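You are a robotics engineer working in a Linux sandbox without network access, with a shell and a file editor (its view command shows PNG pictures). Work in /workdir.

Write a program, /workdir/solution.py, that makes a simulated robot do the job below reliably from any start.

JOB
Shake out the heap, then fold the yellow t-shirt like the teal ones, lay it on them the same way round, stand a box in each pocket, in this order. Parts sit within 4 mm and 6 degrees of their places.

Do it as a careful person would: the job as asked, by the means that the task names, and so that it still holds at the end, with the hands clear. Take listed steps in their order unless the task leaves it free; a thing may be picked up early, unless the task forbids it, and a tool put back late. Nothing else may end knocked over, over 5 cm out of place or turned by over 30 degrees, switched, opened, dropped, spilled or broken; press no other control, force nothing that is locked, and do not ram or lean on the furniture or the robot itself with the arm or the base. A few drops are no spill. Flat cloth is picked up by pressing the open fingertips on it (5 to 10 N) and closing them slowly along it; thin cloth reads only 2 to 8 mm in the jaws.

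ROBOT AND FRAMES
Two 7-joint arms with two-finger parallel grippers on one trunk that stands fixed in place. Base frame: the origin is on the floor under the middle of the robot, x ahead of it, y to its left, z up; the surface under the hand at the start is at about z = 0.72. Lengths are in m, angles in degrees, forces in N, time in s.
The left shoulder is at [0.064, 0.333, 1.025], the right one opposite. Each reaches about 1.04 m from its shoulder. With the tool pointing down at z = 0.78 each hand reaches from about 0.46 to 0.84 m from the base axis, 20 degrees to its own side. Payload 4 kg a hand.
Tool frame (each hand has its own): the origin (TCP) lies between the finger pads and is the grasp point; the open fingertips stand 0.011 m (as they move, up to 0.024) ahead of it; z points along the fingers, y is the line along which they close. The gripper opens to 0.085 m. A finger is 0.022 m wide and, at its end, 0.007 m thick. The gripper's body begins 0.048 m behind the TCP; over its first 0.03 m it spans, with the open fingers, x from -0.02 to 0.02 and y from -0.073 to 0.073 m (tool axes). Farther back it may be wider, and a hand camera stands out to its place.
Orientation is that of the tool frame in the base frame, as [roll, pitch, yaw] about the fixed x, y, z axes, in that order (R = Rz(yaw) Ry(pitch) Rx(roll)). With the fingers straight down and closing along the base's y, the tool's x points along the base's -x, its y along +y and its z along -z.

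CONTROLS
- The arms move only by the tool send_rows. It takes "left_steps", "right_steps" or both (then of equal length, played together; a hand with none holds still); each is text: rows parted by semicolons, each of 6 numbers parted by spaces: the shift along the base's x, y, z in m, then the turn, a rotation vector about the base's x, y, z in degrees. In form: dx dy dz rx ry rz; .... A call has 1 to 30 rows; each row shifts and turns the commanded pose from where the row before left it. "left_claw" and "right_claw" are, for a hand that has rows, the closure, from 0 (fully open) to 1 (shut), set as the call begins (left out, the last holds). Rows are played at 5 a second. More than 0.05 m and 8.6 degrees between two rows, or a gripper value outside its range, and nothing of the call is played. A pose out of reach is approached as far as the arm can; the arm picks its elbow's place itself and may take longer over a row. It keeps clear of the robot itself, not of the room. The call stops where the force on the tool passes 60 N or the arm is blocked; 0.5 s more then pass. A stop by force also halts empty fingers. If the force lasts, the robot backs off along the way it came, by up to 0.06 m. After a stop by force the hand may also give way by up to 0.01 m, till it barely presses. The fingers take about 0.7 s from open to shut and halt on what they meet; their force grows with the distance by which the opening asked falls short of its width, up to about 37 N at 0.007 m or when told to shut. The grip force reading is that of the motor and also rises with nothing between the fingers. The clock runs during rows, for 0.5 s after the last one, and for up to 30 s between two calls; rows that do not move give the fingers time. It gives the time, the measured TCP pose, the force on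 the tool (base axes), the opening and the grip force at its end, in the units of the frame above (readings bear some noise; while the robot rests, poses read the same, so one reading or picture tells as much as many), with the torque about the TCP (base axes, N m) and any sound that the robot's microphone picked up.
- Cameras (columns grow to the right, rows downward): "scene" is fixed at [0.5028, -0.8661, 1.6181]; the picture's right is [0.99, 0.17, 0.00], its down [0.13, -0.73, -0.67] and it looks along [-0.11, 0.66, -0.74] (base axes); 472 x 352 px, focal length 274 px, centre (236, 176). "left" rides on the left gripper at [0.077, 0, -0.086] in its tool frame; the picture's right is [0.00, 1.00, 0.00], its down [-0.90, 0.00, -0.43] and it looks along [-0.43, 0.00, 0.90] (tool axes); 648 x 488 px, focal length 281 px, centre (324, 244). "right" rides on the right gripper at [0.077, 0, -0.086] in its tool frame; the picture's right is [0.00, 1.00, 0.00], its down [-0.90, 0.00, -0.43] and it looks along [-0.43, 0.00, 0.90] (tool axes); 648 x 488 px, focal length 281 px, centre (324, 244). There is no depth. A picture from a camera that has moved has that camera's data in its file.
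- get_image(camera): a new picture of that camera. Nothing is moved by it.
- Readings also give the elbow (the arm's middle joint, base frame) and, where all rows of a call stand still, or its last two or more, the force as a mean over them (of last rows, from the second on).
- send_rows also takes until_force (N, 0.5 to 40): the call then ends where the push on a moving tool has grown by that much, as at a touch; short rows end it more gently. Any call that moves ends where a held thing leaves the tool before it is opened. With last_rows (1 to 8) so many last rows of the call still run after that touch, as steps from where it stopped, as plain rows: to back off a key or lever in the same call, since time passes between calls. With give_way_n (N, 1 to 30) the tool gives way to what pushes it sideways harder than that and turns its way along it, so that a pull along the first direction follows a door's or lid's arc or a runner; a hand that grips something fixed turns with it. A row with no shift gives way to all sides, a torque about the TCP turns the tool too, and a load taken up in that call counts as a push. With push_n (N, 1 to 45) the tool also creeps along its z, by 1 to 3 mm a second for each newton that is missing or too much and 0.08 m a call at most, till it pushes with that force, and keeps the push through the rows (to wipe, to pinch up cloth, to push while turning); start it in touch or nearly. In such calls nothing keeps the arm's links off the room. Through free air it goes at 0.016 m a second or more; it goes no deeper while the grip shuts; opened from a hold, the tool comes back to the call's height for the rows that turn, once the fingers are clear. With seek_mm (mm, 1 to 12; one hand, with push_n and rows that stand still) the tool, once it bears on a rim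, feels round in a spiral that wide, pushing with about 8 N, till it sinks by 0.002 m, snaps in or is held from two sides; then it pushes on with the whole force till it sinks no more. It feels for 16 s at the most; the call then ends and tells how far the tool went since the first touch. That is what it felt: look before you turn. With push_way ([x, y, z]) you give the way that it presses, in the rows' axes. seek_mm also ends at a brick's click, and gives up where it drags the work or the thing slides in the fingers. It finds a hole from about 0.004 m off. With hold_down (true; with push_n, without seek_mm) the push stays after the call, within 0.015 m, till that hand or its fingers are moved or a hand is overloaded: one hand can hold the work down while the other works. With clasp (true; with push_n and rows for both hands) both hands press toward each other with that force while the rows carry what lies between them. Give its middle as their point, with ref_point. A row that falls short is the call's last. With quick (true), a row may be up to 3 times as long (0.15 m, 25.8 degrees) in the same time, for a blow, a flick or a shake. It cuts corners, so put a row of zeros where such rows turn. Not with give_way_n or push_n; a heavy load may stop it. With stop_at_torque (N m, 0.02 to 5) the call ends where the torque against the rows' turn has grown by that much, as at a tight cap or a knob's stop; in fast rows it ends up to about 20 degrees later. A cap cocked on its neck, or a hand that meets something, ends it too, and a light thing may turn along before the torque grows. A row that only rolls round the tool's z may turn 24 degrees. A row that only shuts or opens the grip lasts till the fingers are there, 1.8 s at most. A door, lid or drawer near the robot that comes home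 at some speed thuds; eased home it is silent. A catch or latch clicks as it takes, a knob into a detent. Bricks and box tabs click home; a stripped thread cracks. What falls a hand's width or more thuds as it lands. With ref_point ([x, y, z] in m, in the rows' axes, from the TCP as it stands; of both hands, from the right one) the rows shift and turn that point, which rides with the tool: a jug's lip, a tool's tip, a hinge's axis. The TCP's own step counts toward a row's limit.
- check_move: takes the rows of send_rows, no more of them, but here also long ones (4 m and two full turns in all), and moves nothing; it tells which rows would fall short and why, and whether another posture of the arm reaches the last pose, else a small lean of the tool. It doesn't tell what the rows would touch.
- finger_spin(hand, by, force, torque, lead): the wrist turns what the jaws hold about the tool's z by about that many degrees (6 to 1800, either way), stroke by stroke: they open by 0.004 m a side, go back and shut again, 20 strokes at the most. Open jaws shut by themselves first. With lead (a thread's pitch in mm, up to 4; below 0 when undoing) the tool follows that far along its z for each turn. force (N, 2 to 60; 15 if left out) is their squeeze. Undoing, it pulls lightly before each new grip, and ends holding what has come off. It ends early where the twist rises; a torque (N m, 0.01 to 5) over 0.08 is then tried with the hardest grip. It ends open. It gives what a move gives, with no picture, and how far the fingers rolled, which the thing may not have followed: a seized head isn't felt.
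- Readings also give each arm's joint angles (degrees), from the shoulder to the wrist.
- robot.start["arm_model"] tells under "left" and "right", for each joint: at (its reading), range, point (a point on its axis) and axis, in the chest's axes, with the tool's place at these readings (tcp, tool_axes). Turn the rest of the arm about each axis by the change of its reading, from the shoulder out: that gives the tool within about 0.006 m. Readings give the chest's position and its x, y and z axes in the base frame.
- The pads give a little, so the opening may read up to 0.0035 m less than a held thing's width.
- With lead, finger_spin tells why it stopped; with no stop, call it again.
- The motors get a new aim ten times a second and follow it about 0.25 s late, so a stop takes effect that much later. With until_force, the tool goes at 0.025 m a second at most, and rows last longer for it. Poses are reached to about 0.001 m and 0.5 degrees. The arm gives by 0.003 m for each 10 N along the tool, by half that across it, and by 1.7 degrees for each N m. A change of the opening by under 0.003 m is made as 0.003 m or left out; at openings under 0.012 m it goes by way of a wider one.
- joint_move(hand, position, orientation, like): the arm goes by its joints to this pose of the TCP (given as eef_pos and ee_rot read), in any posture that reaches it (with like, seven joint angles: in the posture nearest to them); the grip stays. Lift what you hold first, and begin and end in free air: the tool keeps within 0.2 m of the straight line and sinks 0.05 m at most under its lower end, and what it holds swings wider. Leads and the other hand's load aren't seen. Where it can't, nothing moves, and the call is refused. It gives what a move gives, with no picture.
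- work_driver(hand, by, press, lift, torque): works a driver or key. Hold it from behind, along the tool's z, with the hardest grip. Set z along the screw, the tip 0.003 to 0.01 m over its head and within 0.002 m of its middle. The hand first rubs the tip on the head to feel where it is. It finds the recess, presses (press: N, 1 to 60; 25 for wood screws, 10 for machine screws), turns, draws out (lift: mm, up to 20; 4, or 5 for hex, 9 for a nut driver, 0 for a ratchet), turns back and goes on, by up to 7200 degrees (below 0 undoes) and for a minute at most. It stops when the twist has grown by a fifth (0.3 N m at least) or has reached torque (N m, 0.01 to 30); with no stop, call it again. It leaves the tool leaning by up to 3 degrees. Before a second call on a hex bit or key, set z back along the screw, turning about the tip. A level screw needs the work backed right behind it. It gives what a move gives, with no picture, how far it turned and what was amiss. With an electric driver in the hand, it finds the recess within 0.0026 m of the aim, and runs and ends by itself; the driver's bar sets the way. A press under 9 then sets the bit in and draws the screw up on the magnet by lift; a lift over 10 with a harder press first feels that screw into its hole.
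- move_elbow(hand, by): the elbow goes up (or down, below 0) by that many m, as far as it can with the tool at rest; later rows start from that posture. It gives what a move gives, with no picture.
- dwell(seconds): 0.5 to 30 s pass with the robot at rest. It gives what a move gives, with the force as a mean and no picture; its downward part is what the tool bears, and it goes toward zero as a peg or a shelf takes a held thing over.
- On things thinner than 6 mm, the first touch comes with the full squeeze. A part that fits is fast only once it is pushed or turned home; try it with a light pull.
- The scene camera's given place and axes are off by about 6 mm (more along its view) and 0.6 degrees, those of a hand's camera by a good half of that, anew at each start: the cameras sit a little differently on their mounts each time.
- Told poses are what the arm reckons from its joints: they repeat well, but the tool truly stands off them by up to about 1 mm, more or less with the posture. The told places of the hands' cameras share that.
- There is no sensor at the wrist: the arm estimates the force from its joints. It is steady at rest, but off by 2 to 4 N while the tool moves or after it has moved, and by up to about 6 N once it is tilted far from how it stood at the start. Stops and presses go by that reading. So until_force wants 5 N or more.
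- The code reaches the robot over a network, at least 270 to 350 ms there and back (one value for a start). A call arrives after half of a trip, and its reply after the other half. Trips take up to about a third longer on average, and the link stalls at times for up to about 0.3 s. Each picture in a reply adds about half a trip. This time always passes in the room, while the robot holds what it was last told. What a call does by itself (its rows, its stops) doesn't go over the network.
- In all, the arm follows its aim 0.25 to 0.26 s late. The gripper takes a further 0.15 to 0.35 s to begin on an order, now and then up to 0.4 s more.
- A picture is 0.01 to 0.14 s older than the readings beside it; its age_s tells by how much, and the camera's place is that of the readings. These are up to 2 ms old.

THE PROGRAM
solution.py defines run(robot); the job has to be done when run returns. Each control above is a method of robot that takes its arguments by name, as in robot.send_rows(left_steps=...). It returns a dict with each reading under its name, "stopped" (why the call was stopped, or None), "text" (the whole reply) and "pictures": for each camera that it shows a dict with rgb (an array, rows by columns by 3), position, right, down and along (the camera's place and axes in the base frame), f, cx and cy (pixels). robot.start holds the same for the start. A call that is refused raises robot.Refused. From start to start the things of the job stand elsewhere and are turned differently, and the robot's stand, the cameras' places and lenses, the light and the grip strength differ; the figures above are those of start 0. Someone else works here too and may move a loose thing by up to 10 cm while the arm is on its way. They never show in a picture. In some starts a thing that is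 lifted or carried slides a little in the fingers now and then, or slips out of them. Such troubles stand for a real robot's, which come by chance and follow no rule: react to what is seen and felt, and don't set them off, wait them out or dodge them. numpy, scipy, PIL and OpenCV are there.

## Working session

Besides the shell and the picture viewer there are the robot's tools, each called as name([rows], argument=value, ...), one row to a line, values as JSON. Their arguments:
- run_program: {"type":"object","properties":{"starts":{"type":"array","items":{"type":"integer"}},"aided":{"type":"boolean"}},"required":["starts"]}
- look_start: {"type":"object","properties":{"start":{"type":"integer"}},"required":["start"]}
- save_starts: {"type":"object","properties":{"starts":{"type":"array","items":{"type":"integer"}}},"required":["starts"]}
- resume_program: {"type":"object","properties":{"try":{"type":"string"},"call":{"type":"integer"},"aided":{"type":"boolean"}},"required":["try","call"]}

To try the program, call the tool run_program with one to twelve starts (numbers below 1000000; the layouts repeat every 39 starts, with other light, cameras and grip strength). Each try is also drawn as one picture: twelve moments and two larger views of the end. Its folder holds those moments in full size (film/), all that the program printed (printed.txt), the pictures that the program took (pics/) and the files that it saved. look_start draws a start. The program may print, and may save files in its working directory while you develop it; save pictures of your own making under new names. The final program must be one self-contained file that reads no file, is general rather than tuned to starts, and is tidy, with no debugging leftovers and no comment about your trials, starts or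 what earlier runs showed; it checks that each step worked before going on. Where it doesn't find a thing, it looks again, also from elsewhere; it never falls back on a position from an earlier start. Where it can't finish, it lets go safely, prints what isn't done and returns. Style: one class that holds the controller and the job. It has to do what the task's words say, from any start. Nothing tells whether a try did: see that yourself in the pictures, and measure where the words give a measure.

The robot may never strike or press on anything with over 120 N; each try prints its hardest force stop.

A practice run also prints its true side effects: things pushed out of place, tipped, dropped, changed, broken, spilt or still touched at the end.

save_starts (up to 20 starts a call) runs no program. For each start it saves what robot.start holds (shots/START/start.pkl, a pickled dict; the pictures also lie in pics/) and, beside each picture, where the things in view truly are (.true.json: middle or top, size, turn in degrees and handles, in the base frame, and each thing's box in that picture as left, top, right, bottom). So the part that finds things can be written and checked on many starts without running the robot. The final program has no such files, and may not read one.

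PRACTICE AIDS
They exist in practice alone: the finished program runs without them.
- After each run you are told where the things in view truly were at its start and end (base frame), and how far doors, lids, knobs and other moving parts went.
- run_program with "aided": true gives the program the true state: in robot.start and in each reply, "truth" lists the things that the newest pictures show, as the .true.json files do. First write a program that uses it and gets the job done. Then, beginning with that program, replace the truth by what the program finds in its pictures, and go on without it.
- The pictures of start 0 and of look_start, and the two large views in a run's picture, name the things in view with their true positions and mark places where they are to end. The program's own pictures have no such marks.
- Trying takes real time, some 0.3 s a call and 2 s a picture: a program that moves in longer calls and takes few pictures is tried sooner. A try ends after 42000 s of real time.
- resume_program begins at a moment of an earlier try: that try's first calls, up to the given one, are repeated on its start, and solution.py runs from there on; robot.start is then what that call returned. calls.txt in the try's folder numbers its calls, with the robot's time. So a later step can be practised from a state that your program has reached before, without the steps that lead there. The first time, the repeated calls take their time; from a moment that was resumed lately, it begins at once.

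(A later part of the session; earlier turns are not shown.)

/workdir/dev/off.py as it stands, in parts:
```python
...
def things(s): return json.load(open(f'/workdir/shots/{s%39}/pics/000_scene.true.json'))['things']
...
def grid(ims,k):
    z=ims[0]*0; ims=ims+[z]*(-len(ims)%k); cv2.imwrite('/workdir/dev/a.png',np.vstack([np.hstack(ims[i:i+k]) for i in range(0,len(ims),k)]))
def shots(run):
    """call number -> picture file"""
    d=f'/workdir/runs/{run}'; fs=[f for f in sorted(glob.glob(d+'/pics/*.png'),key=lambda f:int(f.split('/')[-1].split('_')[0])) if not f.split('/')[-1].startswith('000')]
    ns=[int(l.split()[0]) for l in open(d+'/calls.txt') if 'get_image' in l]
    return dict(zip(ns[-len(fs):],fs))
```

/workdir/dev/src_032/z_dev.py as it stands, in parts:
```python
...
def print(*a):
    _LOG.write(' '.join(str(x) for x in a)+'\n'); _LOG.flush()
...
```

```bash
cd /workdir; for s in 65 70 41 66; do echo "=== $s"; cat runs/032_start$s/log.txt | grep "pic " | cut -c1-220 | head -34; done
```

```text
=== 65
  #4 pic right open 0.21 top 0.831 mid [0.778, 0.414, 0.752] size [0.09  0.223] neck [0.823, 0.489, 0.725]
  #6 pic right open 0.21 top 0.831 mid [0.778, 0.414, 0.752] size [0.09  0.223] neck [0.823, 0.489, 0.725]
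  #8 pic right open 0.21 top 0.831 mid [0.778, 0.414, 0.752] size [0.09  0.223] neck [0.823, 0.489, 0.725]
  #10 pic right open 0.21 top 0.831 mid [0.778, 0.414, 0.752] size [0.09  0.223] neck [0.823, 0.489, 0.725]
  #12 pic right open 0.21 top 0.831 mid [0.778, 0.414, 0.752] size [0.09  0.223] neck [0.823, 0.489, 0.725]
  #14 pic right open 0.21 top 0.831 mid [0.778, 0.414, 0.752] size [0.09  0.223] neck [0.823, 0.489, 0.725]
  #17 pic left open 0.21 top 0.831 mid [0.778, 0.414, 0.752] size [0.09  0.223] neck [0.823, 0.489, 0.725]
  #19 pic left open 0.21 top 0.831 mid [0.778, 0.414, 0.752] size [0.09  0.223] neck [0.823, 0.489, 0.725]
  #21 pic left open 0.21 top 0.831 mid [0.778, 0.414, 0.752] size [0.09  0.223] neck [0.823, 0.489, 0.725]
  #24 pic left open 0.21 top 0.831 mid [0.778, 0.414, 0.752] size [0.09  0.223] neck [0.823, 0.489, 0.725]
  #26 pic left open 0.21 top 0.831 mid [0.778, 0.414, 0.752] size [0.09  0.223] neck [0.823, 0.489, 0.725]
  #36 pic left open 0.31 top 0.768 mid [0.517, 0.089, 0.736] size [0.426 0.054] neck [0.445, 0.097, 0.741]
  #49 pic left open 0.56 top 0.755 mid [0.517, 0.1, 0.729] size [0.217 0.309] neck [0.502, 0.085, 0.726]
  #61 pic left open 0.91 top 0.748 mid [0.546, 0.069, 0.725] size [0.35 0.36] neck [0.743, 0.068, 0.722]
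  #71 pic left open 0.69 top 0.75 mid [0.543, 0.04, 0.726] size [0.255 0.424] neck [0.738, 0.075, 0.722]
  #81 pic left open 0.53 top 0.761 mid [0.545, 0.051, 0.728] size [0.166 0.417] neck [0.742, 0.065, 0.722]
  #89 pic left open 0.26 top 0.782 mid [0.43, 0.046, 0.734] size [0.187 0.2  ] neck [0.37, 0.061, 0.768] [[0.528, -0.042, 0.731], [0.52, 0.145, 0.725], [0.321, 0.127, 0.725], [0.332, -0.048, 0.722]]
  #93 pic left open 0.27 top 0.763 mid [0.422, 0.045, 0.733] size [0.188 0.205] neck [0.312, 0.045, 0.725]
  #96 pic left open 0.27 top 0.763 mid [0.422, 0.045, 0.733] size [0.188 0.205] neck [0.312, 0.045, 0.725]
  #106 pic left open 0.35 top 0.77 mid [0.573, 0.11, 0.736] size [0.371 0.102] neck [0.508, 0.263, 0.729]
  #119 pic left open 0.44 top 0.756 mid [0.535, 0.09, 0.73] size [0.111 0.322] neck [0.554, 0.26, 0.753]
  #132 pic left open 0.32 top 0.762 mid [0.56, 0.072, 0.735] size [0.015 0.411] neck [0.555, 0.241, 0.76]
  #142 pic left open 0.32 top 0.767 mid [0.568, 0.113, 0.738] size [0.097 0.328] neck [0.535, -0.04, 0.722]
  #155 pic left open 0.41 top 0.757 mid [0.549, 0.061, 0.731] size [0.089 0.429] neck [0.583, -0.122, 0.73]
  #165 pic left open 0.39 top 0.767 mid [0.584, 0.078, 0.734] size [0.436 0.023] neck [0.547, 0.091, 0.734]
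  #178 pic left open 0.59 top 0.758 mid [0.515, 0.064, 0.73] size [0.489 0.261] neck [0.524, 0.069, 0.726]
  #190 pic left open 0.89 top 0.76 mid [0.544, 0.068, 0.726] size [0.361 0.351] neck [0.738, 0.07, 0.722]
  #200 pic left open 0.36 top 0.773 mid [0.554, 0.128, 0.734] size [0.136 0.284] neck [0.639, 0.148, 0.723]
  #395 pic right open 0.43 top 0.772 mid [0.536, 0.12, 0.73] size [0.106 0.327] neck [0.488, 0.257, 0.722]
=== 70
  #4 pic right open 0.2 top 0.831 mid [0.692, 0.436, 0.752] size [0.09  0.223] neck [0.707, 0.522, 0.725]
  #6 pic right open 0.2 top 0.831 mid [0.692, 0.436, 0.752] size [0.09  0.223] neck [0.707, 0.522, 0.725]
  #8 pic right open 0.2 top 0.831 mid [0.692, 0.436, 0.752] size [0.09  0.223] neck [0.707, 0.522, 0.725]
  #10 pic right open 0.2 top 0.831 mid [0.692, 0.436, 0.752] size [0.09  0.223] neck [0.707, 0.522, 0.725]
  #12 pic right open 0.2 top 0.831 mid [0.692, 0.436, 0.752] size [0.09  0.223] neck [0.707, 0.522, 0.725]
  #14 pic right open 0.2 top 0.831 mid [0.692, 0.436, 0.752] size [0.09  0.223] neck [0.707, 0.522, 0.725]
  #17 pic left open 0.2 top 0.831 mid [0.692, 0.436, 0.752] size [0.09  0.223] neck [0.707, 0.522, 0.725]
  #19 pic left open 0.2 top 0.831 mid [0.692, 0.436, 0.752] size [0.09  0.223] neck [0.707, 0.522, 0.725]
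  #22 pic left open 0.2 top 0.831 mid [0.692, 0.436, 0.752] size [0.09  0.223] neck [0.707, 0.522, 0.725]
  #25 pic left open 0.2 top 0.831 mid [0.692, 0.436, 0.752] size [0.09  0.223] neck [0.707, 0.522, 0.725]
  #27 pic left open 0.2 top 0.831 mid [0.692, 0.436, 0.752] size [0.09  0.223] neck [0.707, 0.522, 0.725]
  #37 pic left open 0.35 top 0.768 mid [0.44, 0.082, 0.734] size [0.42  0.062] neck [0.393, 0.091, 0.742]
  #50 pic left open 0.8 top 0.752 mid [0.44, 0.088, 0.726] size [0.278 0.316] neck [0.596, 0.084, 0.722]
  #62 pic left open 0.92 top 0.751 mid [0.479, 0.072, 0.725] size [0.36  0.374] neck [0.676, 0.073, 0.722]
  #72 pic left open 0.7 top 0.762 mid [0.479, 0.046, 0.726] size [0.28  0.421] neck [0.675, 0.085, 0.722]
  #82 pic left open 0.53 top 0.752 mid [0.48, 0.056, 0.728] size [0.168 0.42 ] neck [0.678, 0.075, 0.722]
  #90 pic left open 0.27 top 0.761 mid [0.369, 0.046, 0.734] size [0.177 0.197] neck [0.267, 0.043, 0.731]
  #96 pic left open 0.26 top 0.759 mid [0.375, 0.0, 0.733] size [0.206 0.175] neck [0.477, -0.007, 0.729]
  #98 pic right open 0.26 top 0.759 mid [0.375, 0.0, 0.733] size [0.206 0.175] neck [0.477, -0.007, 0.729]
  #105 pic left open 0.23 top 0.822 mid [0.461, -0.377, 0.78] size [0.173 0.175] neck [0.515, -0.382, 0.802] [[0.538, -0.468, 0.775], [0.542, -0.295, 0.776], [0.367, -0.294, 0.781], [0.37, -0.471, 0.774]]
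  #109 pic right open 0.26 top 0.801 mid [0.465, -0.377, 0.779] size [0.172 0.204] neck [0.568, -0.385, 0.773] [[0.568, -0.468, 0.771], [0.573, -0.296, 0.767], [0.369, -0.293, 0.78], [0.369, -0.471, 0.774]]
  #111 pic left open 0.26 top 0.801 mid [0.465, -0.377, 0.779] size [0.172 0.204] neck [0.568, -0.385, 0.773] [[0.568, -0.468, 0.771], [0.573, -0.296, 0.767], [0.369, -0.293, 0.78], [0.369, -0.471, 0.774]]
  #115 pic left open 0.26 top 0.801 mid [0.465, -0.377, 0.779] size [0.172 0.204] neck [0.568, -0.385, 0.773] [[0.568, -0.468, 0.771], [0.573, -0.296, 0.767], [0.369, -0.293, 0.78], [0.369, -0.471, 0.774]]
  #117 pic right open 0.26 top 0.801 mid [0.465, -0.377, 0.779] size [0.172 0.204] neck [0.568, -0.385, 0.773] [[0.568, -0.468, 0.771], [0.573, -0.296, 0.767], [0.369, -0.293, 0.78], [0.369, -0.471, 0.774]]
  #129 pic left open 0.29 top 0.766 mid [0.478, 0.239, 0.735] size [0.179 0.215] neck [0.561, 0.199, 0.722]
  #142 pic left open 0.36 top 0.787 mid [0.474, 0.154, 0.734] size [0.319 0.218] neck [0.396, 0.238, 0.722] [[0.579, 0.042, 0.727], [0.398, 0.305, 0.727], [0.302, 0.109, 0.726], [0.49, -0.071, 0.731]]
  #152 pic left open 0.34 top 0.779 mid [0.49, 0.103, 0.739] size [0.442 0.047] neck [0.454, 0.104, 0.743]
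  #165 pic left open 0.55 top 0.762 mid [0.454, 0.104, 0.73] size [0.146 0.324] neck [0.371, 0.235, 0.722]
  #178 pic left open 0.58 top 0.759 mid [0.473, 0.099, 0.729] size [0.172 0.32 ] neck [0.46, 0.119, 0.728]
  #191 pic left open 0.17 top 0.821 mid [0.486, 0.101, 0.753] size [0.163 0.119] neck [0.523, 0.084, 0.725]
  #201 pic left open 0.33 top 0.776 mid [0.488, 0.14, 0.738] size [0.119 0.365] neck [0.468, 0.03, 0.721]
  #214 pic left open 0.51 top 0.771 mid [0.454, 0.097, 0.733] size [0.391 0.279] neck [0.367, -0.038, 0.726]
  #227 pic left open 0.64 top 0.76 mid [0.427, 0.077, 0.729] size [0.45  0.281] neck [0.425, 0.073, 0.726]
=== 41
  #4 pic right open 0.2 top 0.831 mid [0.695, 0.763, 0.752] size [0.09  0.224] neck [0.728, 0.844, 0.725]
  #6 pic right open 0.2 top 0.831 mid [0.695, 0.763, 0.752] size [0.09  0.224] neck [0.728, 0.844, 0.725]
  #8 pic right open 0.2 top 0.831 mid [0.695, 0.763, 0.752] size [0.09  0.224] neck [0.728, 0.844, 0.725]
  #10 pic right open 0.2 top 0.831 mid [0.695, 0.763, 0.752] size [0.09  0.224] neck [0.728, 0.844, 0.725]
  #12 pic right open 0.2 top 0.831 mid [0.695, 0.763, 0.752] size [0.09  0.224] neck [0.728, 0.844, 0.725]
  #14 pic right open 0.2 top 0.831 mid [0.695, 0.763, 0.752] size [0.09  0.224] neck [0.728, 0.844, 0.725]
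  #17 pic left open 0.2 top 0.831 mid [0.695, 0.763, 0.752] size [0.09  0.224] neck [0.728, 0.844, 0.725]
  #19 pic left open 0.2 top 0.831 mid [0.695, 0.763, 0.752] size [0.09  0.224] neck [0.728, 0.844, 0.725]
  #21 pic left open 0.2 top 0.831 mid [0.695, 0.763, 0.752] size [0.09  0.224] neck [0.728, 0.844, 0.725]
  #24 pic left open 0.2 top 0.831 mid [0.695, 0.763, 0.752] size [0.09  0.224] neck [0.728, 0.844, 0.725]
  #26 pic left open 0.2 top 0.831 mid [0.695, 0.763, 0.752] size [0.09  0.224] neck [0.728, 0.844, 0.725]
  #36 pic left open 0.37 top 0.766 mid [0.485, 0.324, 0.735] size [0.033 0.415] neck [0.56, 0.323, 0.728]
  #49 pic left open 0.72 top 0.747 mid [0.508, 0.313, 0.726] size [0.245 0.303] neck [0.642, 0.308, 0.722]
  #61 pic left open 0.89 top 0.753 mid [0.53, 0.308, 0.726] size [0.351 0.371] neck [0.727, 0.305, 0.722]
  #71 pic left open 0.69 top 0.762 mid [0.515, 0.271, 0.727] size [0.259 0.437] neck [0.713, 0.313, 0.722]
  #82 pic left open 0.52 top 0.763 mid [0.515, 0.287, 0.729] size [0.165 0.437] neck [0.711, 0.314, 0.722]
  #90 pic left open 0.28 top 0.758 mid [0.402, 0.276, 0.734] size [0.206 0.174] neck [0.301, 0.304, 0.731]
  #96 pic left open 0.28 top 0.757 mid [0.427, 0.243, 0.733] size [0.174 0.21 ] neck [0.532, 0.23, 0.73]
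  #98 pic right open 0.28 top 0.757 mid [0.427, 0.243, 0.733] size [0.174 0.21 ] neck [0.532, 0.23, 0.73]
  #105 pic left open 0.24 top 0.815 mid [0.513, -0.071, 0.779] size [0.192 0.163] neck [0.584, -0.097, 0.801] [[0.591, -0.176, 0.769], [0.585, 0.016, 0.775], [0.422, 0.02, 0.794], [0.426, -0.15, 0.794]]
  #109 pic right open 0.27 top 0.803 mid [0.547, -0.051, 0.775] size [0.196 0.169] neck [0.644, -0.087, 0.761] [[0.664, 0.009, 0.743], [0.472, 0.05, 0.749], [0.438, -0.116, 0.785], [0.635, -0.154, 0.782]]
  #111 pic left open 0.27 top 0.803 mid [0.547, -0.051, 0.775] size [0.196 0.169] neck [0.644, -0.087, 0.761] [[0.664, 0.009, 0.743], [0.472, 0.05, 0.749], [0.438, -0.116, 0.785], [0.635, -0.154, 0.782]]
  #115 pic left open 0.27 top 0.803 mid [0.547, -0.051, 0.775] size [0.196 0.169] neck [0.644, -0.087, 0.761] [[0.664, 0.009, 0.743], [0.472, 0.05, 0.749], [0.438, -0.116, 0.785], [0.635, -0.154, 0.782]]
  #117 pic right open 0.27 top 0.803 mid [0.547, -0.051, 0.775] size [0.196 0.169] neck [0.644, -0.087, 0.761] [[0.664, 0.009, 0.743], [0.472, 0.05, 0.749], [0.438, -0.116, 0.785], [0.635, -0.154, 0.782]]
  #129 pic left open 0.27 top 0.772 mid [0.549, 0.432, 0.737] size [0.2   0.223] neck [0.604, 0.393, 0.731]
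  #142 pic left open 0.3 top 0.776 mid [0.537, 0.386, 0.735] size [0.156 0.136] neck [0.522, 0.399, 0.722]
  #152 pic left open 0.36 top 0.771 mid [0.544, 0.333, 0.737] size [0.053 0.409] neck [0.537, 0.336, 0.744]
  #165 pic left open 0.59 top 0.756 mid [0.492, 0.32, 0.728] size [0.17 0.32] neck [0.4, 0.445, 0.722]
  #178 pic left open 0.61 top 0.758 mid [0.503, 0.316, 0.728] size [0.218 0.322] neck [0.481, 0.328, 0.729]
  #190 pic left open 0.9 top 0.753 mid [0.532, 0.313, 0.725] size [0.37  0.341] neck [0.723, 0.32, 0.722]
  #200 pic left open 0.34 top 0.761 mid [0.508, 0.358, 0.734] size [0.44  0.042] neck [0.524, 0.457, 0.733]
  #213 pic left open 0.39 top 0.768 mid [0.531, 0.361, 0.732] size [0.151 0.229] neck [0.498, 0.507, 0.722]
  #223 pic left open 0.4 top 0.77 mid [0.538, 0.335, 0.733] size [0.08  0.401] neck [0.509, 0.368, 0.722]
  #420 pic right open 0.56 top 0.765 mid [0.506, 0.328, 0.73] size [0.138 0.318] neck [0.423, 0.459, 0.722]
=== 66
  #4 pic right open 0.21 top 0.831 mid [0.74, 0.522, 0.752] size [0.09  0.223] neck [0.759, 0.608, 0.725]
  #6 pic right open 0.21 top 0.831 mid [0.74, 0.522, 0.752] size [0.09  0.223] neck [0.759, 0.608, 0.725]
  #8 pic right open 0.21 top 0.831 mid [0.74, 0.522, 0.752] size [0.09  0.223] neck [0.759, 0.608, 0.725]
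  #10 pic right open 0.21 top 0.831 mid [0.74, 0.522, 0.752] size [0.09  0.223] neck [0.759, 0.608, 0.725]
  #12 pic right open 0.21 top 0.831 mid [0.74, 0.522, 0.752] size [0.09  0.223] neck [0.759, 0.608, 0.725]
  #14 pic right open 0.21 top 0.831 mid [0.74, 0.522, 0.752] size [0.09  0.223] neck [0.759, 0.608, 0.725]
  #17 pic left open 0.21 top 0.831 mid [0.74, 0.522, 0.752] size [0.09  0.223] neck [0.759, 0.608, 0.725]
  #19 pic left open 0.21 top 0.831 mid [0.74, 0.522, 0.752] size [0.09  0.223] neck [0.759, 0.608, 0.725]
  #21 pic left open 0.21 top 0.831 mid [0.74, 0.522, 0.752] size [0.09  0.223] neck [0.759, 0.608, 0.725]
  #24 pic left open 0.21 top 0.831 mid [0.74, 0.522, 0.752] size [0.09  0.223] neck [0.759, 0.608, 0.725]
  #26 pic left open 0.21 top 0.831 mid [0.74, 0.522, 0.752] size [0.09  0.223] neck [0.759, 0.608, 0.725]
  #36 pic left open 0.41 top 0.757 mid [0.504, 0.155, 0.732] size [0.421 0.049] neck [0.415, 0.17, 0.722]
  #49 pic left open 0.54 top 0.759 mid [0.51, 0.16, 0.729] size [0.03  0.417] neck [0.43, 0.286, 0.723]
  #62 pic left open 0.63 top 0.766 mid [0.51, 0.166, 0.73] size [0.219 0.314] neck [0.526, 0.17, 0.726]
  #74 pic left open 0.9 top 0.75 mid [0.54, 0.149, 0.725] size [0.35  0.368] neck [0.737, 0.159, 0.722]
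  #84 pic left open 0.72 top 0.75 mid [0.534, 0.13, 0.726] size [0.277 0.418] neck [0.731, 0.163, 0.722]
  #94 pic left open 0.52 top 0.773 mid [0.539, 0.151, 0.729] size [0.141 0.412] neck [0.739, 0.158, 0.722]
  #106 pic left open 0.27 top 0.76 mid [0.433, 0.13, 0.735] size [0.183 0.201] neck [0.321, 0.121, 0.724]
  #112 pic left open 0.27 top 0.758 mid [0.433, 0.055, 0.733] size [0.194 0.18 ] neck [0.544, 0.05, 0.724]
  #114 pic right open 0.27 top 0.758 mid [0.433, 0.055, 0.733] size [0.194 0.18 ] neck [0.544, 0.05, 0.724]
  #121 pic left open 0.24 top 0.828 mid [0.543, -0.264, 0.783] size [0.151 0.19 ] neck [0.631, -0.289, 0.792] [[0.631, -0.179, 0.778], [0.48, -0.171, 0.742], [0.486, -0.361, 0.782], [0.636, -0.367, 0.771]]
  #125 pic right open 0.28 top 0.825 mid [0.543, -0.264, 0.782] size [0.168 0.197] neck [0.667, -0.282, 0.767] [[0.652, -0.184, 0.775], [0.485, -0.164, 0.75], [0.484, -0.361, 0.78], [0.666, -0.362, 0.768]]
  #127 pic left open 0.28 top 0.825 mid [0.543, -0.264, 0.782] size [0.168 0.197] neck [0.667, -0.282, 0.767] [[0.652, -0.184, 0.775], [0.485, -0.164, 0.75], [0.484, -0.361, 0.78], [0.666, -0.362, 0.768]]
  #131 pic left open 0.28 top 0.825 mid [0.543, -0.264, 0.782] size [0.168 0.197] neck [0.667, -0.282, 0.767] [[0.652, -0.184, 0.775], [0.485, -0.164, 0.75], [0.484, -0.361, 0.78], [0.666, -0.362, 0.768]]
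  #133 pic right open 0.28 top 0.825 mid [0.543, -0.264, 0.782] size [0.168 0.197] neck [0.667, -0.282, 0.767] [[0.652, -0.184, 0.775], [0.485, -0.164, 0.75], [0.484, -0.361, 0.78], [0.666, -0.362, 0.768]]
  #145 pic left open 0.22 top 0.778 mid [0.572, 0.295, 0.739] size [0.232 0.07 ] neck [0.643, 0.207, 0.728]
  #158 pic left open 0.23 top 0.778 mid [0.558, 0.166, 0.74] size [0.229 0.167] neck [0.609, 0.058, 0.722]
  #168 pic left open 0.35 top 0.764 mid [0.55, 0.144, 0.735] size [0.046 0.399] neck [0.49, 0.149, 0.749]
  #181 pic left open 0.39 top 0.766 mid [0.523, 0.145, 0.734] size [0.01  0.429] neck [0.495, 0.233, 0.722]
  #191 pic left open 0.34 top 0.771 mid [0.565, 0.169, 0.736] size [0.483 0.042] neck [0.527, 0.253, 0.724]
  #204 pic left open 0.49 top 0.754 mid [0.517, 0.156, 0.729] size [0.131 0.322] neck [0.445, 0.298, 0.722]
  #217 pic left open 0.55 top 0.765 mid [0.522, 0.183, 0.73] size [0.171 0.322] neck [0.52, 0.211, 0.727]
  #229 pic left open 0.91 top 0.75 mid [0.54, 0.162, 0.725] size [0.354 0.32 ] neck [0.734, 0.171, 0.722]
  #239 pic left open 0.72 top 0.75 mid [0.535, 0.141, 0.726] size [0.286 0.411] neck [0.729, 0.172, 0.722]
```

```bash
cd /workdir/dev; cat off.py; python3 fv.py 032 65,70,41,66 0 270
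```

```text
import sys,types,json,glob,cv2,numpy as np
from types import SimpleNamespace as NS
def mod(*parts):
    m=types.ModuleType('m'); exec(compile(''.join(open('/workdir/dev/src/'+p).read() for p in parts),'src','exec'),m.__dict__); return m
def pic(J,f):
    p=NS(**json.load(open(f[:-4]+'.json'))); p.rgb=cv2.imread(f)[:,:,::-1].copy(); return J.balanced(p)
def things(s): return json.load(open(f'/workdir/shots/{s%39}/pics/000_scene.true.json'))['things']
def tray(s): return np.array([t for t in things(s) if t['name']=='prize tray'][0]['centre'])
def canvas(J,p,c,half=0.3,res=0.002):
    pts,col=J.top_view(p,np.array(c,float),half,res); im=np.clip(col*200,0,255).astype('u1')[::-1,::-1,::-1].copy(); n=im.shape[0]
    return im,lambda q:(int(round(n-1-(q[1]-c[1]+half)/res)),int(round(n-1-(q[0]-c[0]+half)/res)))
def grid(ims,k):
    z=ims[0]*0; ims=ims+[z]*(-len(ims)%k); cv2.imwrite('/workdir/dev/a.png',np.vstack([np.hstack(ims[i:i+k]) for i in range(0,len(ims),k)]))
def shots(run):
    """call number -> picture file"""
    d=f'/workdir/runs/{run}'; fs=[f for f in sorted(glob.glob(d+'/pics/*.png'),key=lambda f:int(f.split('/')[-1].split('_')[0])) if not f.split('/')[-1].startswith('000')]
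    ns=[int(l.split()[0]) for l in open(d+'/calls.txt') if 'get_image' in l]
    return dict(zip(ns[-len(fs):],fs))
```

View /workdir/dev/a.png

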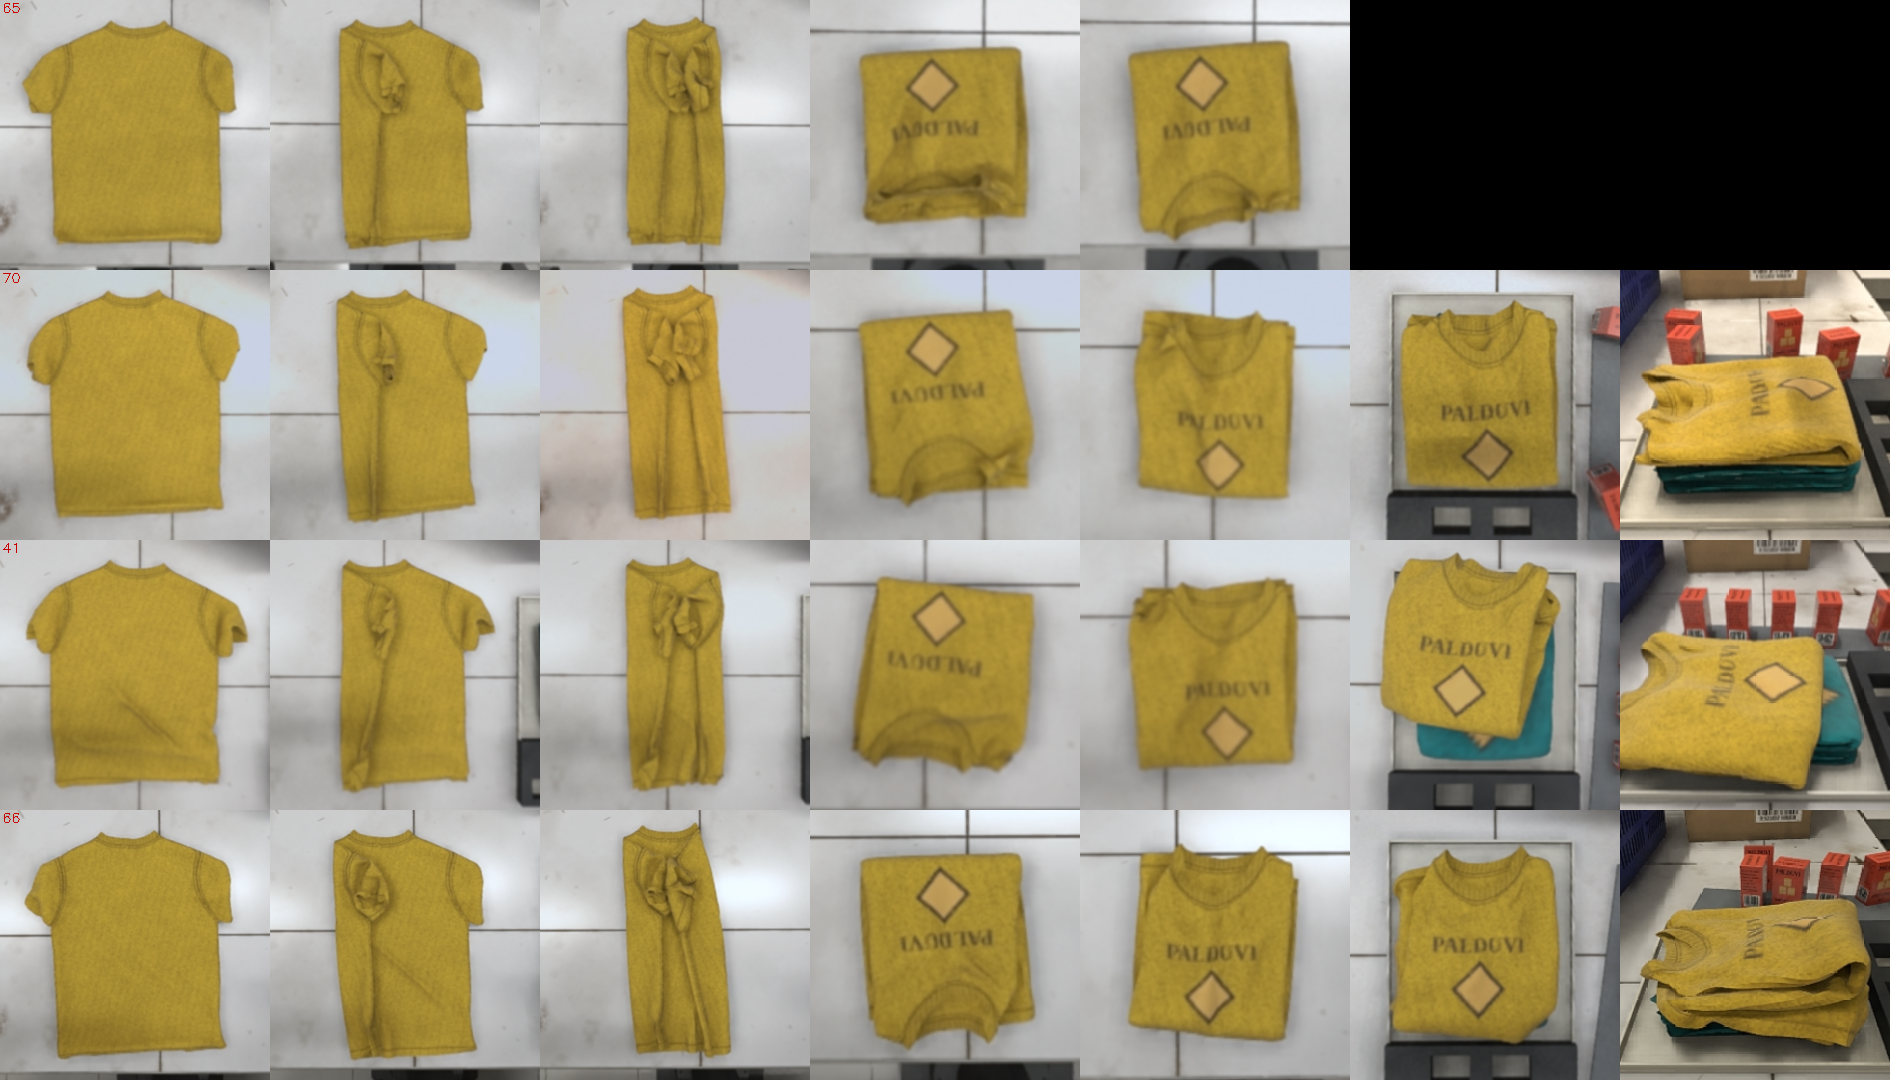

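```bash
cd /workdir/dev; cat pk.py; for s in 70 41 66; do echo "== $s"; grep -A12 "spin" ../runs/032_start$s/log.txt | head -16 | cut -c1-260; done; python3 pk.py 032 70,41,66
```

```text
from off import *
# pk.py run starts : the peek pictures
ims=[]; J=mod('a_core.py').Job(NS(start={}))
for s in sys.argv[2].split(','):
    run=f'{sys.argv[1]}_start{s}'; S=shots(run); t=tray(int(s))
    ks=[int(l.split()[0][1:]) for l in open(f'../runs/{run}/log.txt') if 'peek' in l][:5]; r=[]
    for k in ks:
        im=cv2.imread(S[k])
        if 'scene' in S[k]:
            c=J.project(pic(J,S[k]),np.array([t[0]-.04,t[1],.93])); im=cv2.getRectSubPix(im,(120,100),(float(c[0]),float(c[1])))
        else: im=im[60:440,100:556]
        im=cv2.resize(im,(312,260),interpolation=cv2.INTER_AREA); cv2.putText(im,f'{s} #{k}',(2,12),0,.45,(0,0,255),1); r.append(im)
    ims+=r+[r[0]*0]*(5-len(r))
grid(ims,5)
== 70
#92 t=255 spin [-2.2, 1.4, 10.0]
  #96 pic left open 0.26 top 0.759 mid [0.375, 0.0, 0.733] size [0.206 0.175] neck [0.477, -0.007, 0.729]
#96 t=265 badge 0.72
#96 t=265 packet [ 0.382 -0.001  0.733] -2 L=0.209 W=0.181 filled=0.94 u=-0.010 d=0.035 room=0.008
  #98 pic right open 0.26 top 0.759 mid [0.375, 0.0, 0.733] size [0.206 0.175] neck [0.477, -0.007, 0.729]
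#98 t=267 pile [ 0.467 -0.377  0.766] 1.1 0.213 0.176
#99 t=272 press | l [467, 65, 748, -92, 0, 6] F[-3, 2, 8] gap 0.0490 j[27, -43, -81, 38] | r [456, -72, 748, 88, 0, 6] F[-1, -1, 6] gap 0.0490 j[-15, 11, -131, 28]
#101 t=277 pinched | l [467, 66, 758, -92, 0, 6] F[-1, 1, 2] gap 0.0051 j[27, -42, -82, 40] | r [456, -72, 757, 88, 0, 6] F[1, 0, -1] gap 0.0071 j[-15, 11, -131, 29]
#104 t=288 laid | l [523, -309, 803, -89, 24, 6] F[-2, 2, 2] gap 0.0051 j[43, -26, -142, 60] | r [517, -447, 802, 91, -30, 6] F[-4, -2, 1] gap 0.0068 j[-40, -44, -13, -9]
  #105 peek
  #105 pic left open 0.23 top 0.822 mid [0.461, -0.377, 0.78] size [0.173 0.175] neck [0.515, -0.382, 0.802] [[0.538, -0.468, 0.775], [0.542, -0.295, 0.776], [0.367, -0.294, 0.781], [0.37, -0.471, 0.774]]
  #109 pic right open 0.26 top 0.801 mid [0.465, -0.377, 0.779] size [0.172 0.204] neck [0.568, -0.385, 0.773] [[0.568, -0.468, 0.771], [0.573, -0.296, 0.767], [0.369, -0.293, 0.78], [0.369, -0.471, 0.774]]
#109 t=297 on pile [  9. -10.   2.  -2.]
== 41
#92 t=279 spin [1.7, 1.2, 2.5]
  #96 pic left open 0.28 top 0.757 mid [0.427, 0.243, 0.733] size [0.174 0.21 ] neck [0.532, 0.23, 0.73]
#96 t=290 badge 0.74
#96 t=290 packet [0.433 0.241 0.733] 3 L=0.208 W=0.191 filled=0.95 u=-0.011 d=0.036 room=0.006
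  #98 pic right open 0.28 top 0.757 mid [0.427, 0.243, 0.733] size [0.174 0.21 ] neck [0.532, 0.23, 0.73]
#98 t=292 pile [ 0.515 -0.077  0.766] 0.8 0.213 0.176
#99 t=297 press | l [509, 314, 748, -87, 0, 6] F[1, -1, 7] gap 0.0481 j[-9, 1, -92, 30] | r [518, 176, 750, 93, 0, 6] F[-2, -1, 8] gap 0.0475 j[0, -5, -131, 59]
#101 t=302 pinched | l [509, 314, 757, -87, 0, 6] F[1, -2, -1] gap 0.0068 j[-10, 2, -93, 31] | r [517, 175, 757, 93, 0, 6] F[-1, 0, 1] gap 0.0072 j[0, -5, -131, 59]
#104 t=313 laid | l [566, -9, 803, -89, 30, 6] F[-2, 1, 2] gap 0.0065 j[18, 21, -152, 9] | r [572, -147, 802, 90, -30, 6] F[1, 0, 1] gap 0.0068 j[8, -3, -108, -6]
  #105 peek
  #105 pic left open 0.24 top 0.815 mid [0.513, -0.071, 0.779] size [0.192 0.163] neck [0.584, -0.097, 0.801] [[0.591, -0.176, 0.769], [0.585, 0.016, 0.775], [0.422, 0.02, 0.794], [0.426, -0.15, 0.794]]
  #109 pic right open 0.27 top 0.803 mid [0.547, -0.051, 0.775] size [0.196 0.169] neck [0.644, -0.087, 0.761] [[0.664, 0.009, 0.743], [0.472, 0.05, 0.749], [0.438, -0.116, 0.785], [0.635, -0.154, 0.782]]
#109 t=322 on pile [ 29. -35.  28.  -1.]
== 66
#108 t=295 spin [-0.7, 1.1, 9.4]
  #112 pic left open 0.27 top 0.758 mid [0.433, 0.055, 0.733] size [0.194 0.18 ] neck [0.544, 0.05, 0.724]
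#112 t=305 badge 0.71
#112 t=305 packet [0.447 0.056 0.733] -4 L=0.221 W=0.185 filled=0.94 u=0.000 d=0.045 room=0.007
  #114 pic right open 0.27 top 0.758 mid [0.433, 0.055, 0.733] size [0.194 0.18 ] neck [0.544, 0.05, 0.724]
#114 t=307 pile [ 0.565 -0.278  0.766] 0.8 0.214 0.177
#115 t=312 press | l [528, 118, 748, -94, 0, 6] F[-1, -1, 5] gap 0.0467 j[22, -35, -78, 41] | r [526, -19, 749, 86, 0, 6] F[-1, -1, 9] gap 0.0467 j[-4, -4, -122, 39]
#117 t=319 pinched | l [527, 118, 757, -94, 0, 6] F[-2, 0, 1] gap 0.0065 j[22, -35, -78, 42] | r [526, -20, 756, 86, 0, 6] F[-1, 2, 1] gap 0.0068 j[-4, -4, -122, 40]
#120 t=329 laid | l [614, -210, 802, -89, 27, 6] F[-1, -1, 4] gap 0.0061 j[37, -22, -131, 44] | r [623, -349, 802, 91, -30, 6] F[-1, 0, 4] gap 0.0061 j[-19, -30, -47, -2]
  #121 peek
  #121 pic left open 0.24 top 0.828 mid [0.543, -0.264, 0.783] size [0.151 0.19 ] neck [0.631, -0.289, 0.792] [[0.631, -0.179, 0.778], [0.48, -0.171, 0.742], [0.486, -0.361, 0.782], [0.636, -0.367, 0.771]]
  #125 pic right open 0.28 top 0.825 mid [0.543, -0.264, 0.782] size [0.168 0.197] neck [0.667, -0.282, 0.767] [[0.652, -0.184, 0.775], [0.485, -0.164, 0.75], [0.484, -0.361, 0.78], [0.666, -0.362, 0.768]]
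#125 t=338 on pile [ 5.  6. 11.  2.]
--
#259 t=720 spin [-0.7, 1.5, 11.8]
  #263 pic left open 0.24 top 0.772 mid [0.436, 0.058, 0.734] size [0.199 0.172] neck [0.526, 0.037, 0.751]
```

View /workdir/dev/a.png

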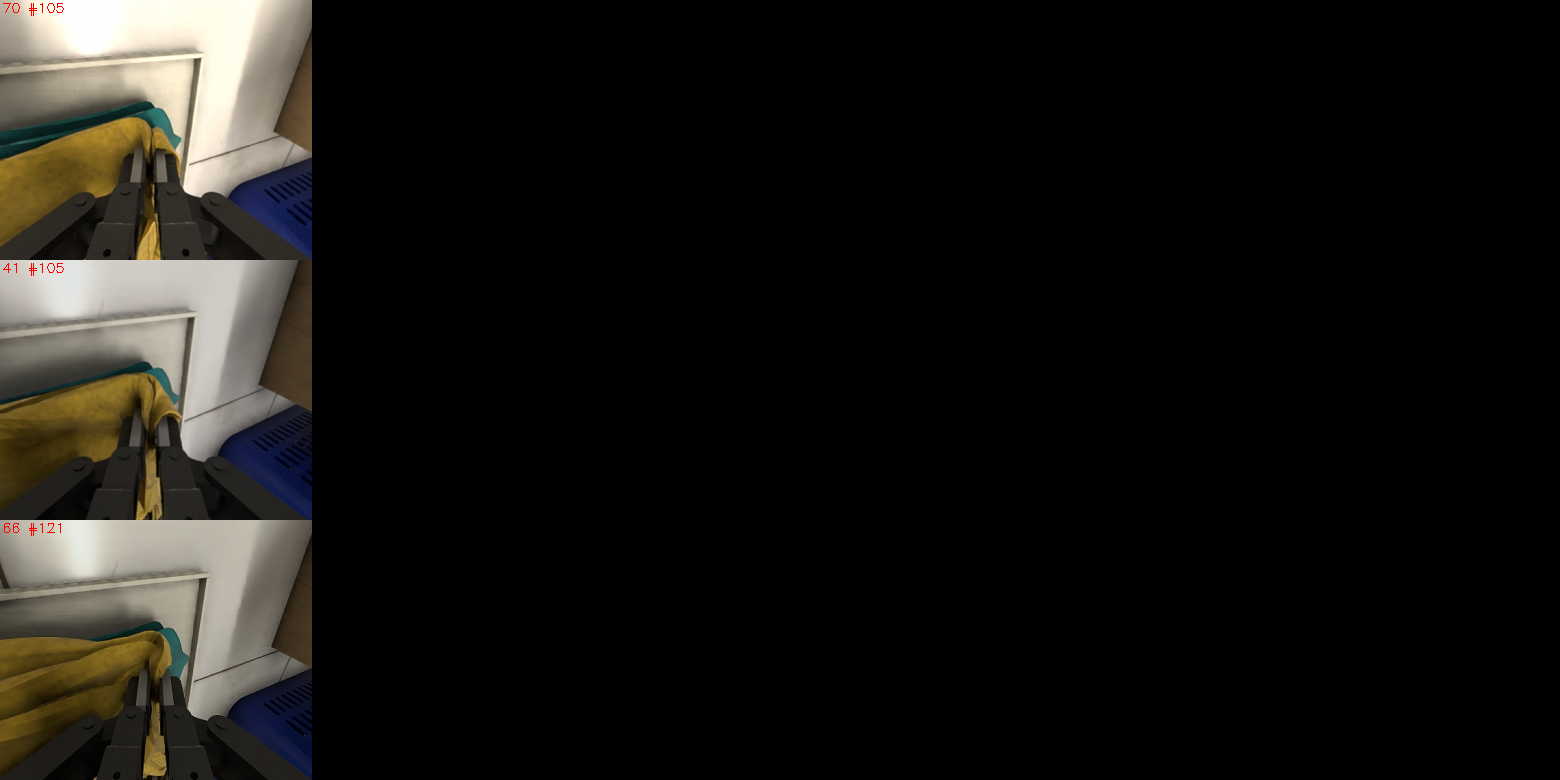

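```bash
cd /workdir/dev; python3 - <<'E'
from off import *
ims=[]
for s,ks in (('66',(112,121,127)),('41',(96,105,111))):
    S=shots(f'032_start{s}')
    for k in ks:
        im=cv2.imread(S[k]); ims.append(im)
grid(ims,3)
E
sed -n 100,112p ../runs/032_start41/calls.txt | cut -c1-420; diff <(sed -n '/def fold_half/,/def smooth\|def rectangle/p' src_030/b_cloth.py) <(sed -n '/def fold_half/,/def smooth\|def rectangle/p' src/b_cloth.py); python3 -c "
from off import *
for t in things(2): print({k:v for k,v in t.items() if k not in ('box',)}) if 'shirt' in t['name'] else 0"
```

```text
100 300.7 s send_rows
101 302.1 s send_rows
102 307.5 s send_rows
103 310.7 s send_rows
104 312.7 s send_rows
105 313.0 s get_image
106 314.9 s send_rows
107 317.3 s send_rows
108 321.9 s send_rows
109 322.3 s get_image
110 329.2 s send_rows
111 329.5 s get_image
112 336.4 s send_rows
2,4c2,3
<         """Turns the collar end over till it lies just beyond the hem. Returns how far the hem, which is
<         then hidden, lies from the crease, and the folded shirt's frame."""
<         opening, inset, beyond, low, stroke, rise, apart = self.v["half"]
---
>         """Turns the collar end over onto the hem, a little short of it, so that the hem bears the collar."""
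>         short, low, stroke, rise, smooth = self.v["half"]
7,9c6,8
<             u, hem_u = (self.middle(shirt, frame, v) + out * SIDE[h] for v, out in ((0.34, apart), (0.04, apart + 0.003)))
<             grasp = frame.origin + u * frame.across + (self.end(shirt, frame, 1, u, 0.003) - inset) * frame.up
<             landing = frame.origin + hem_u * frame.across + (inset + opening / 2 - beyond) * frame.up
---
>             u, hem_u = (self.middle(shirt, frame, v) + out * SIDE[h] for v, out in ((0.34, 0.068), (0.04, 0.072)))
>             grasp = frame.origin + u * frame.across + (self.end(shirt, frame, 1, u, 0.003) - 0.014) * frame.up
>             landing = frame.origin + hem_u * frame.across + (0.0315 + short) * frame.up
12c11
<         self.pinch(plans, dict.fromkeys(HANDS, -frame.up), opening, level=TABLE + 0.001)
---
>         self.pinch(plans, dict.fromkeys(HANDS, -frame.up), level=TABLE + 0.001)
15d13
<         self.peek()
17,26c15,20
<         for height in (0.014, 0.009, None):
<             shirt = self.see_shirt(0.01)
<             self.profile(shirt, frame)
<             middle = self.middle(shirt, frame, 0.06)
<             tips = [self.end(shirt, frame, -1, middle + u, 0.014) for u in (0.048, -0.048)]
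<             self.note(f"tips {np.round(tips, 3)}")
<             if max(tips) < -0.009 or height is None:
<                 break
<             self.smooth_collar(frame.origin + middle * frame.across, -frame.up, height)
<         return self.end(shirt, frame, 1, 0, 0.06), self.packet(shirt, -frame.up)
---
>         shirt = self.see_shirt(0.013, frame.origin + 0.11 * frame.up)
>         self.profile(shirt, frame)
>         if smooth:
>             self.smooth_collar(frame.origin + self.middle(shirt, frame, 0.06) * frame.across, -frame.up, smooth)
>             shirt = self.see_shirt(0.013, shirt.centre)
>         return self.packet(shirt, -frame.up)
{'name': 'yellow t-shirt', 'centre': [0.695, 0.763, 0.752], 'corners': [[0.818, 0.797, 0.728], [0.751, 0.857, 0.722], [0.588, 0.704, 0.723], [0.634, 0.668, 0.724]], 'top_z': 0.831, 'own_corners': [[0.69, 0.684, 0.721], [0.691, 0.757, 0.721], [0.799, 0.801, 0.721], [0.612, 0.717, 0.721]], 'lies_open': 0.2, 'neck': [0.728, 0.844, 0.725]}
{'name': 'folded teal t-shirt', 'centre': [0.517, -0.078, 0.755], 'size': [0.189, 0.229, 0.021], 'yaw': -90.0, 'tilt': 0, 'foot_top_z': [0.745, 0.766]}
{'name': 'folded teal t-shirt', 'centre': [0.52, -0.082, 0.734], 'size': [0.189, 0.229, 0.021], 'yaw': -90.0, 'tilt': 0, 'foot_top_z': [0.722, 0.746]}
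```

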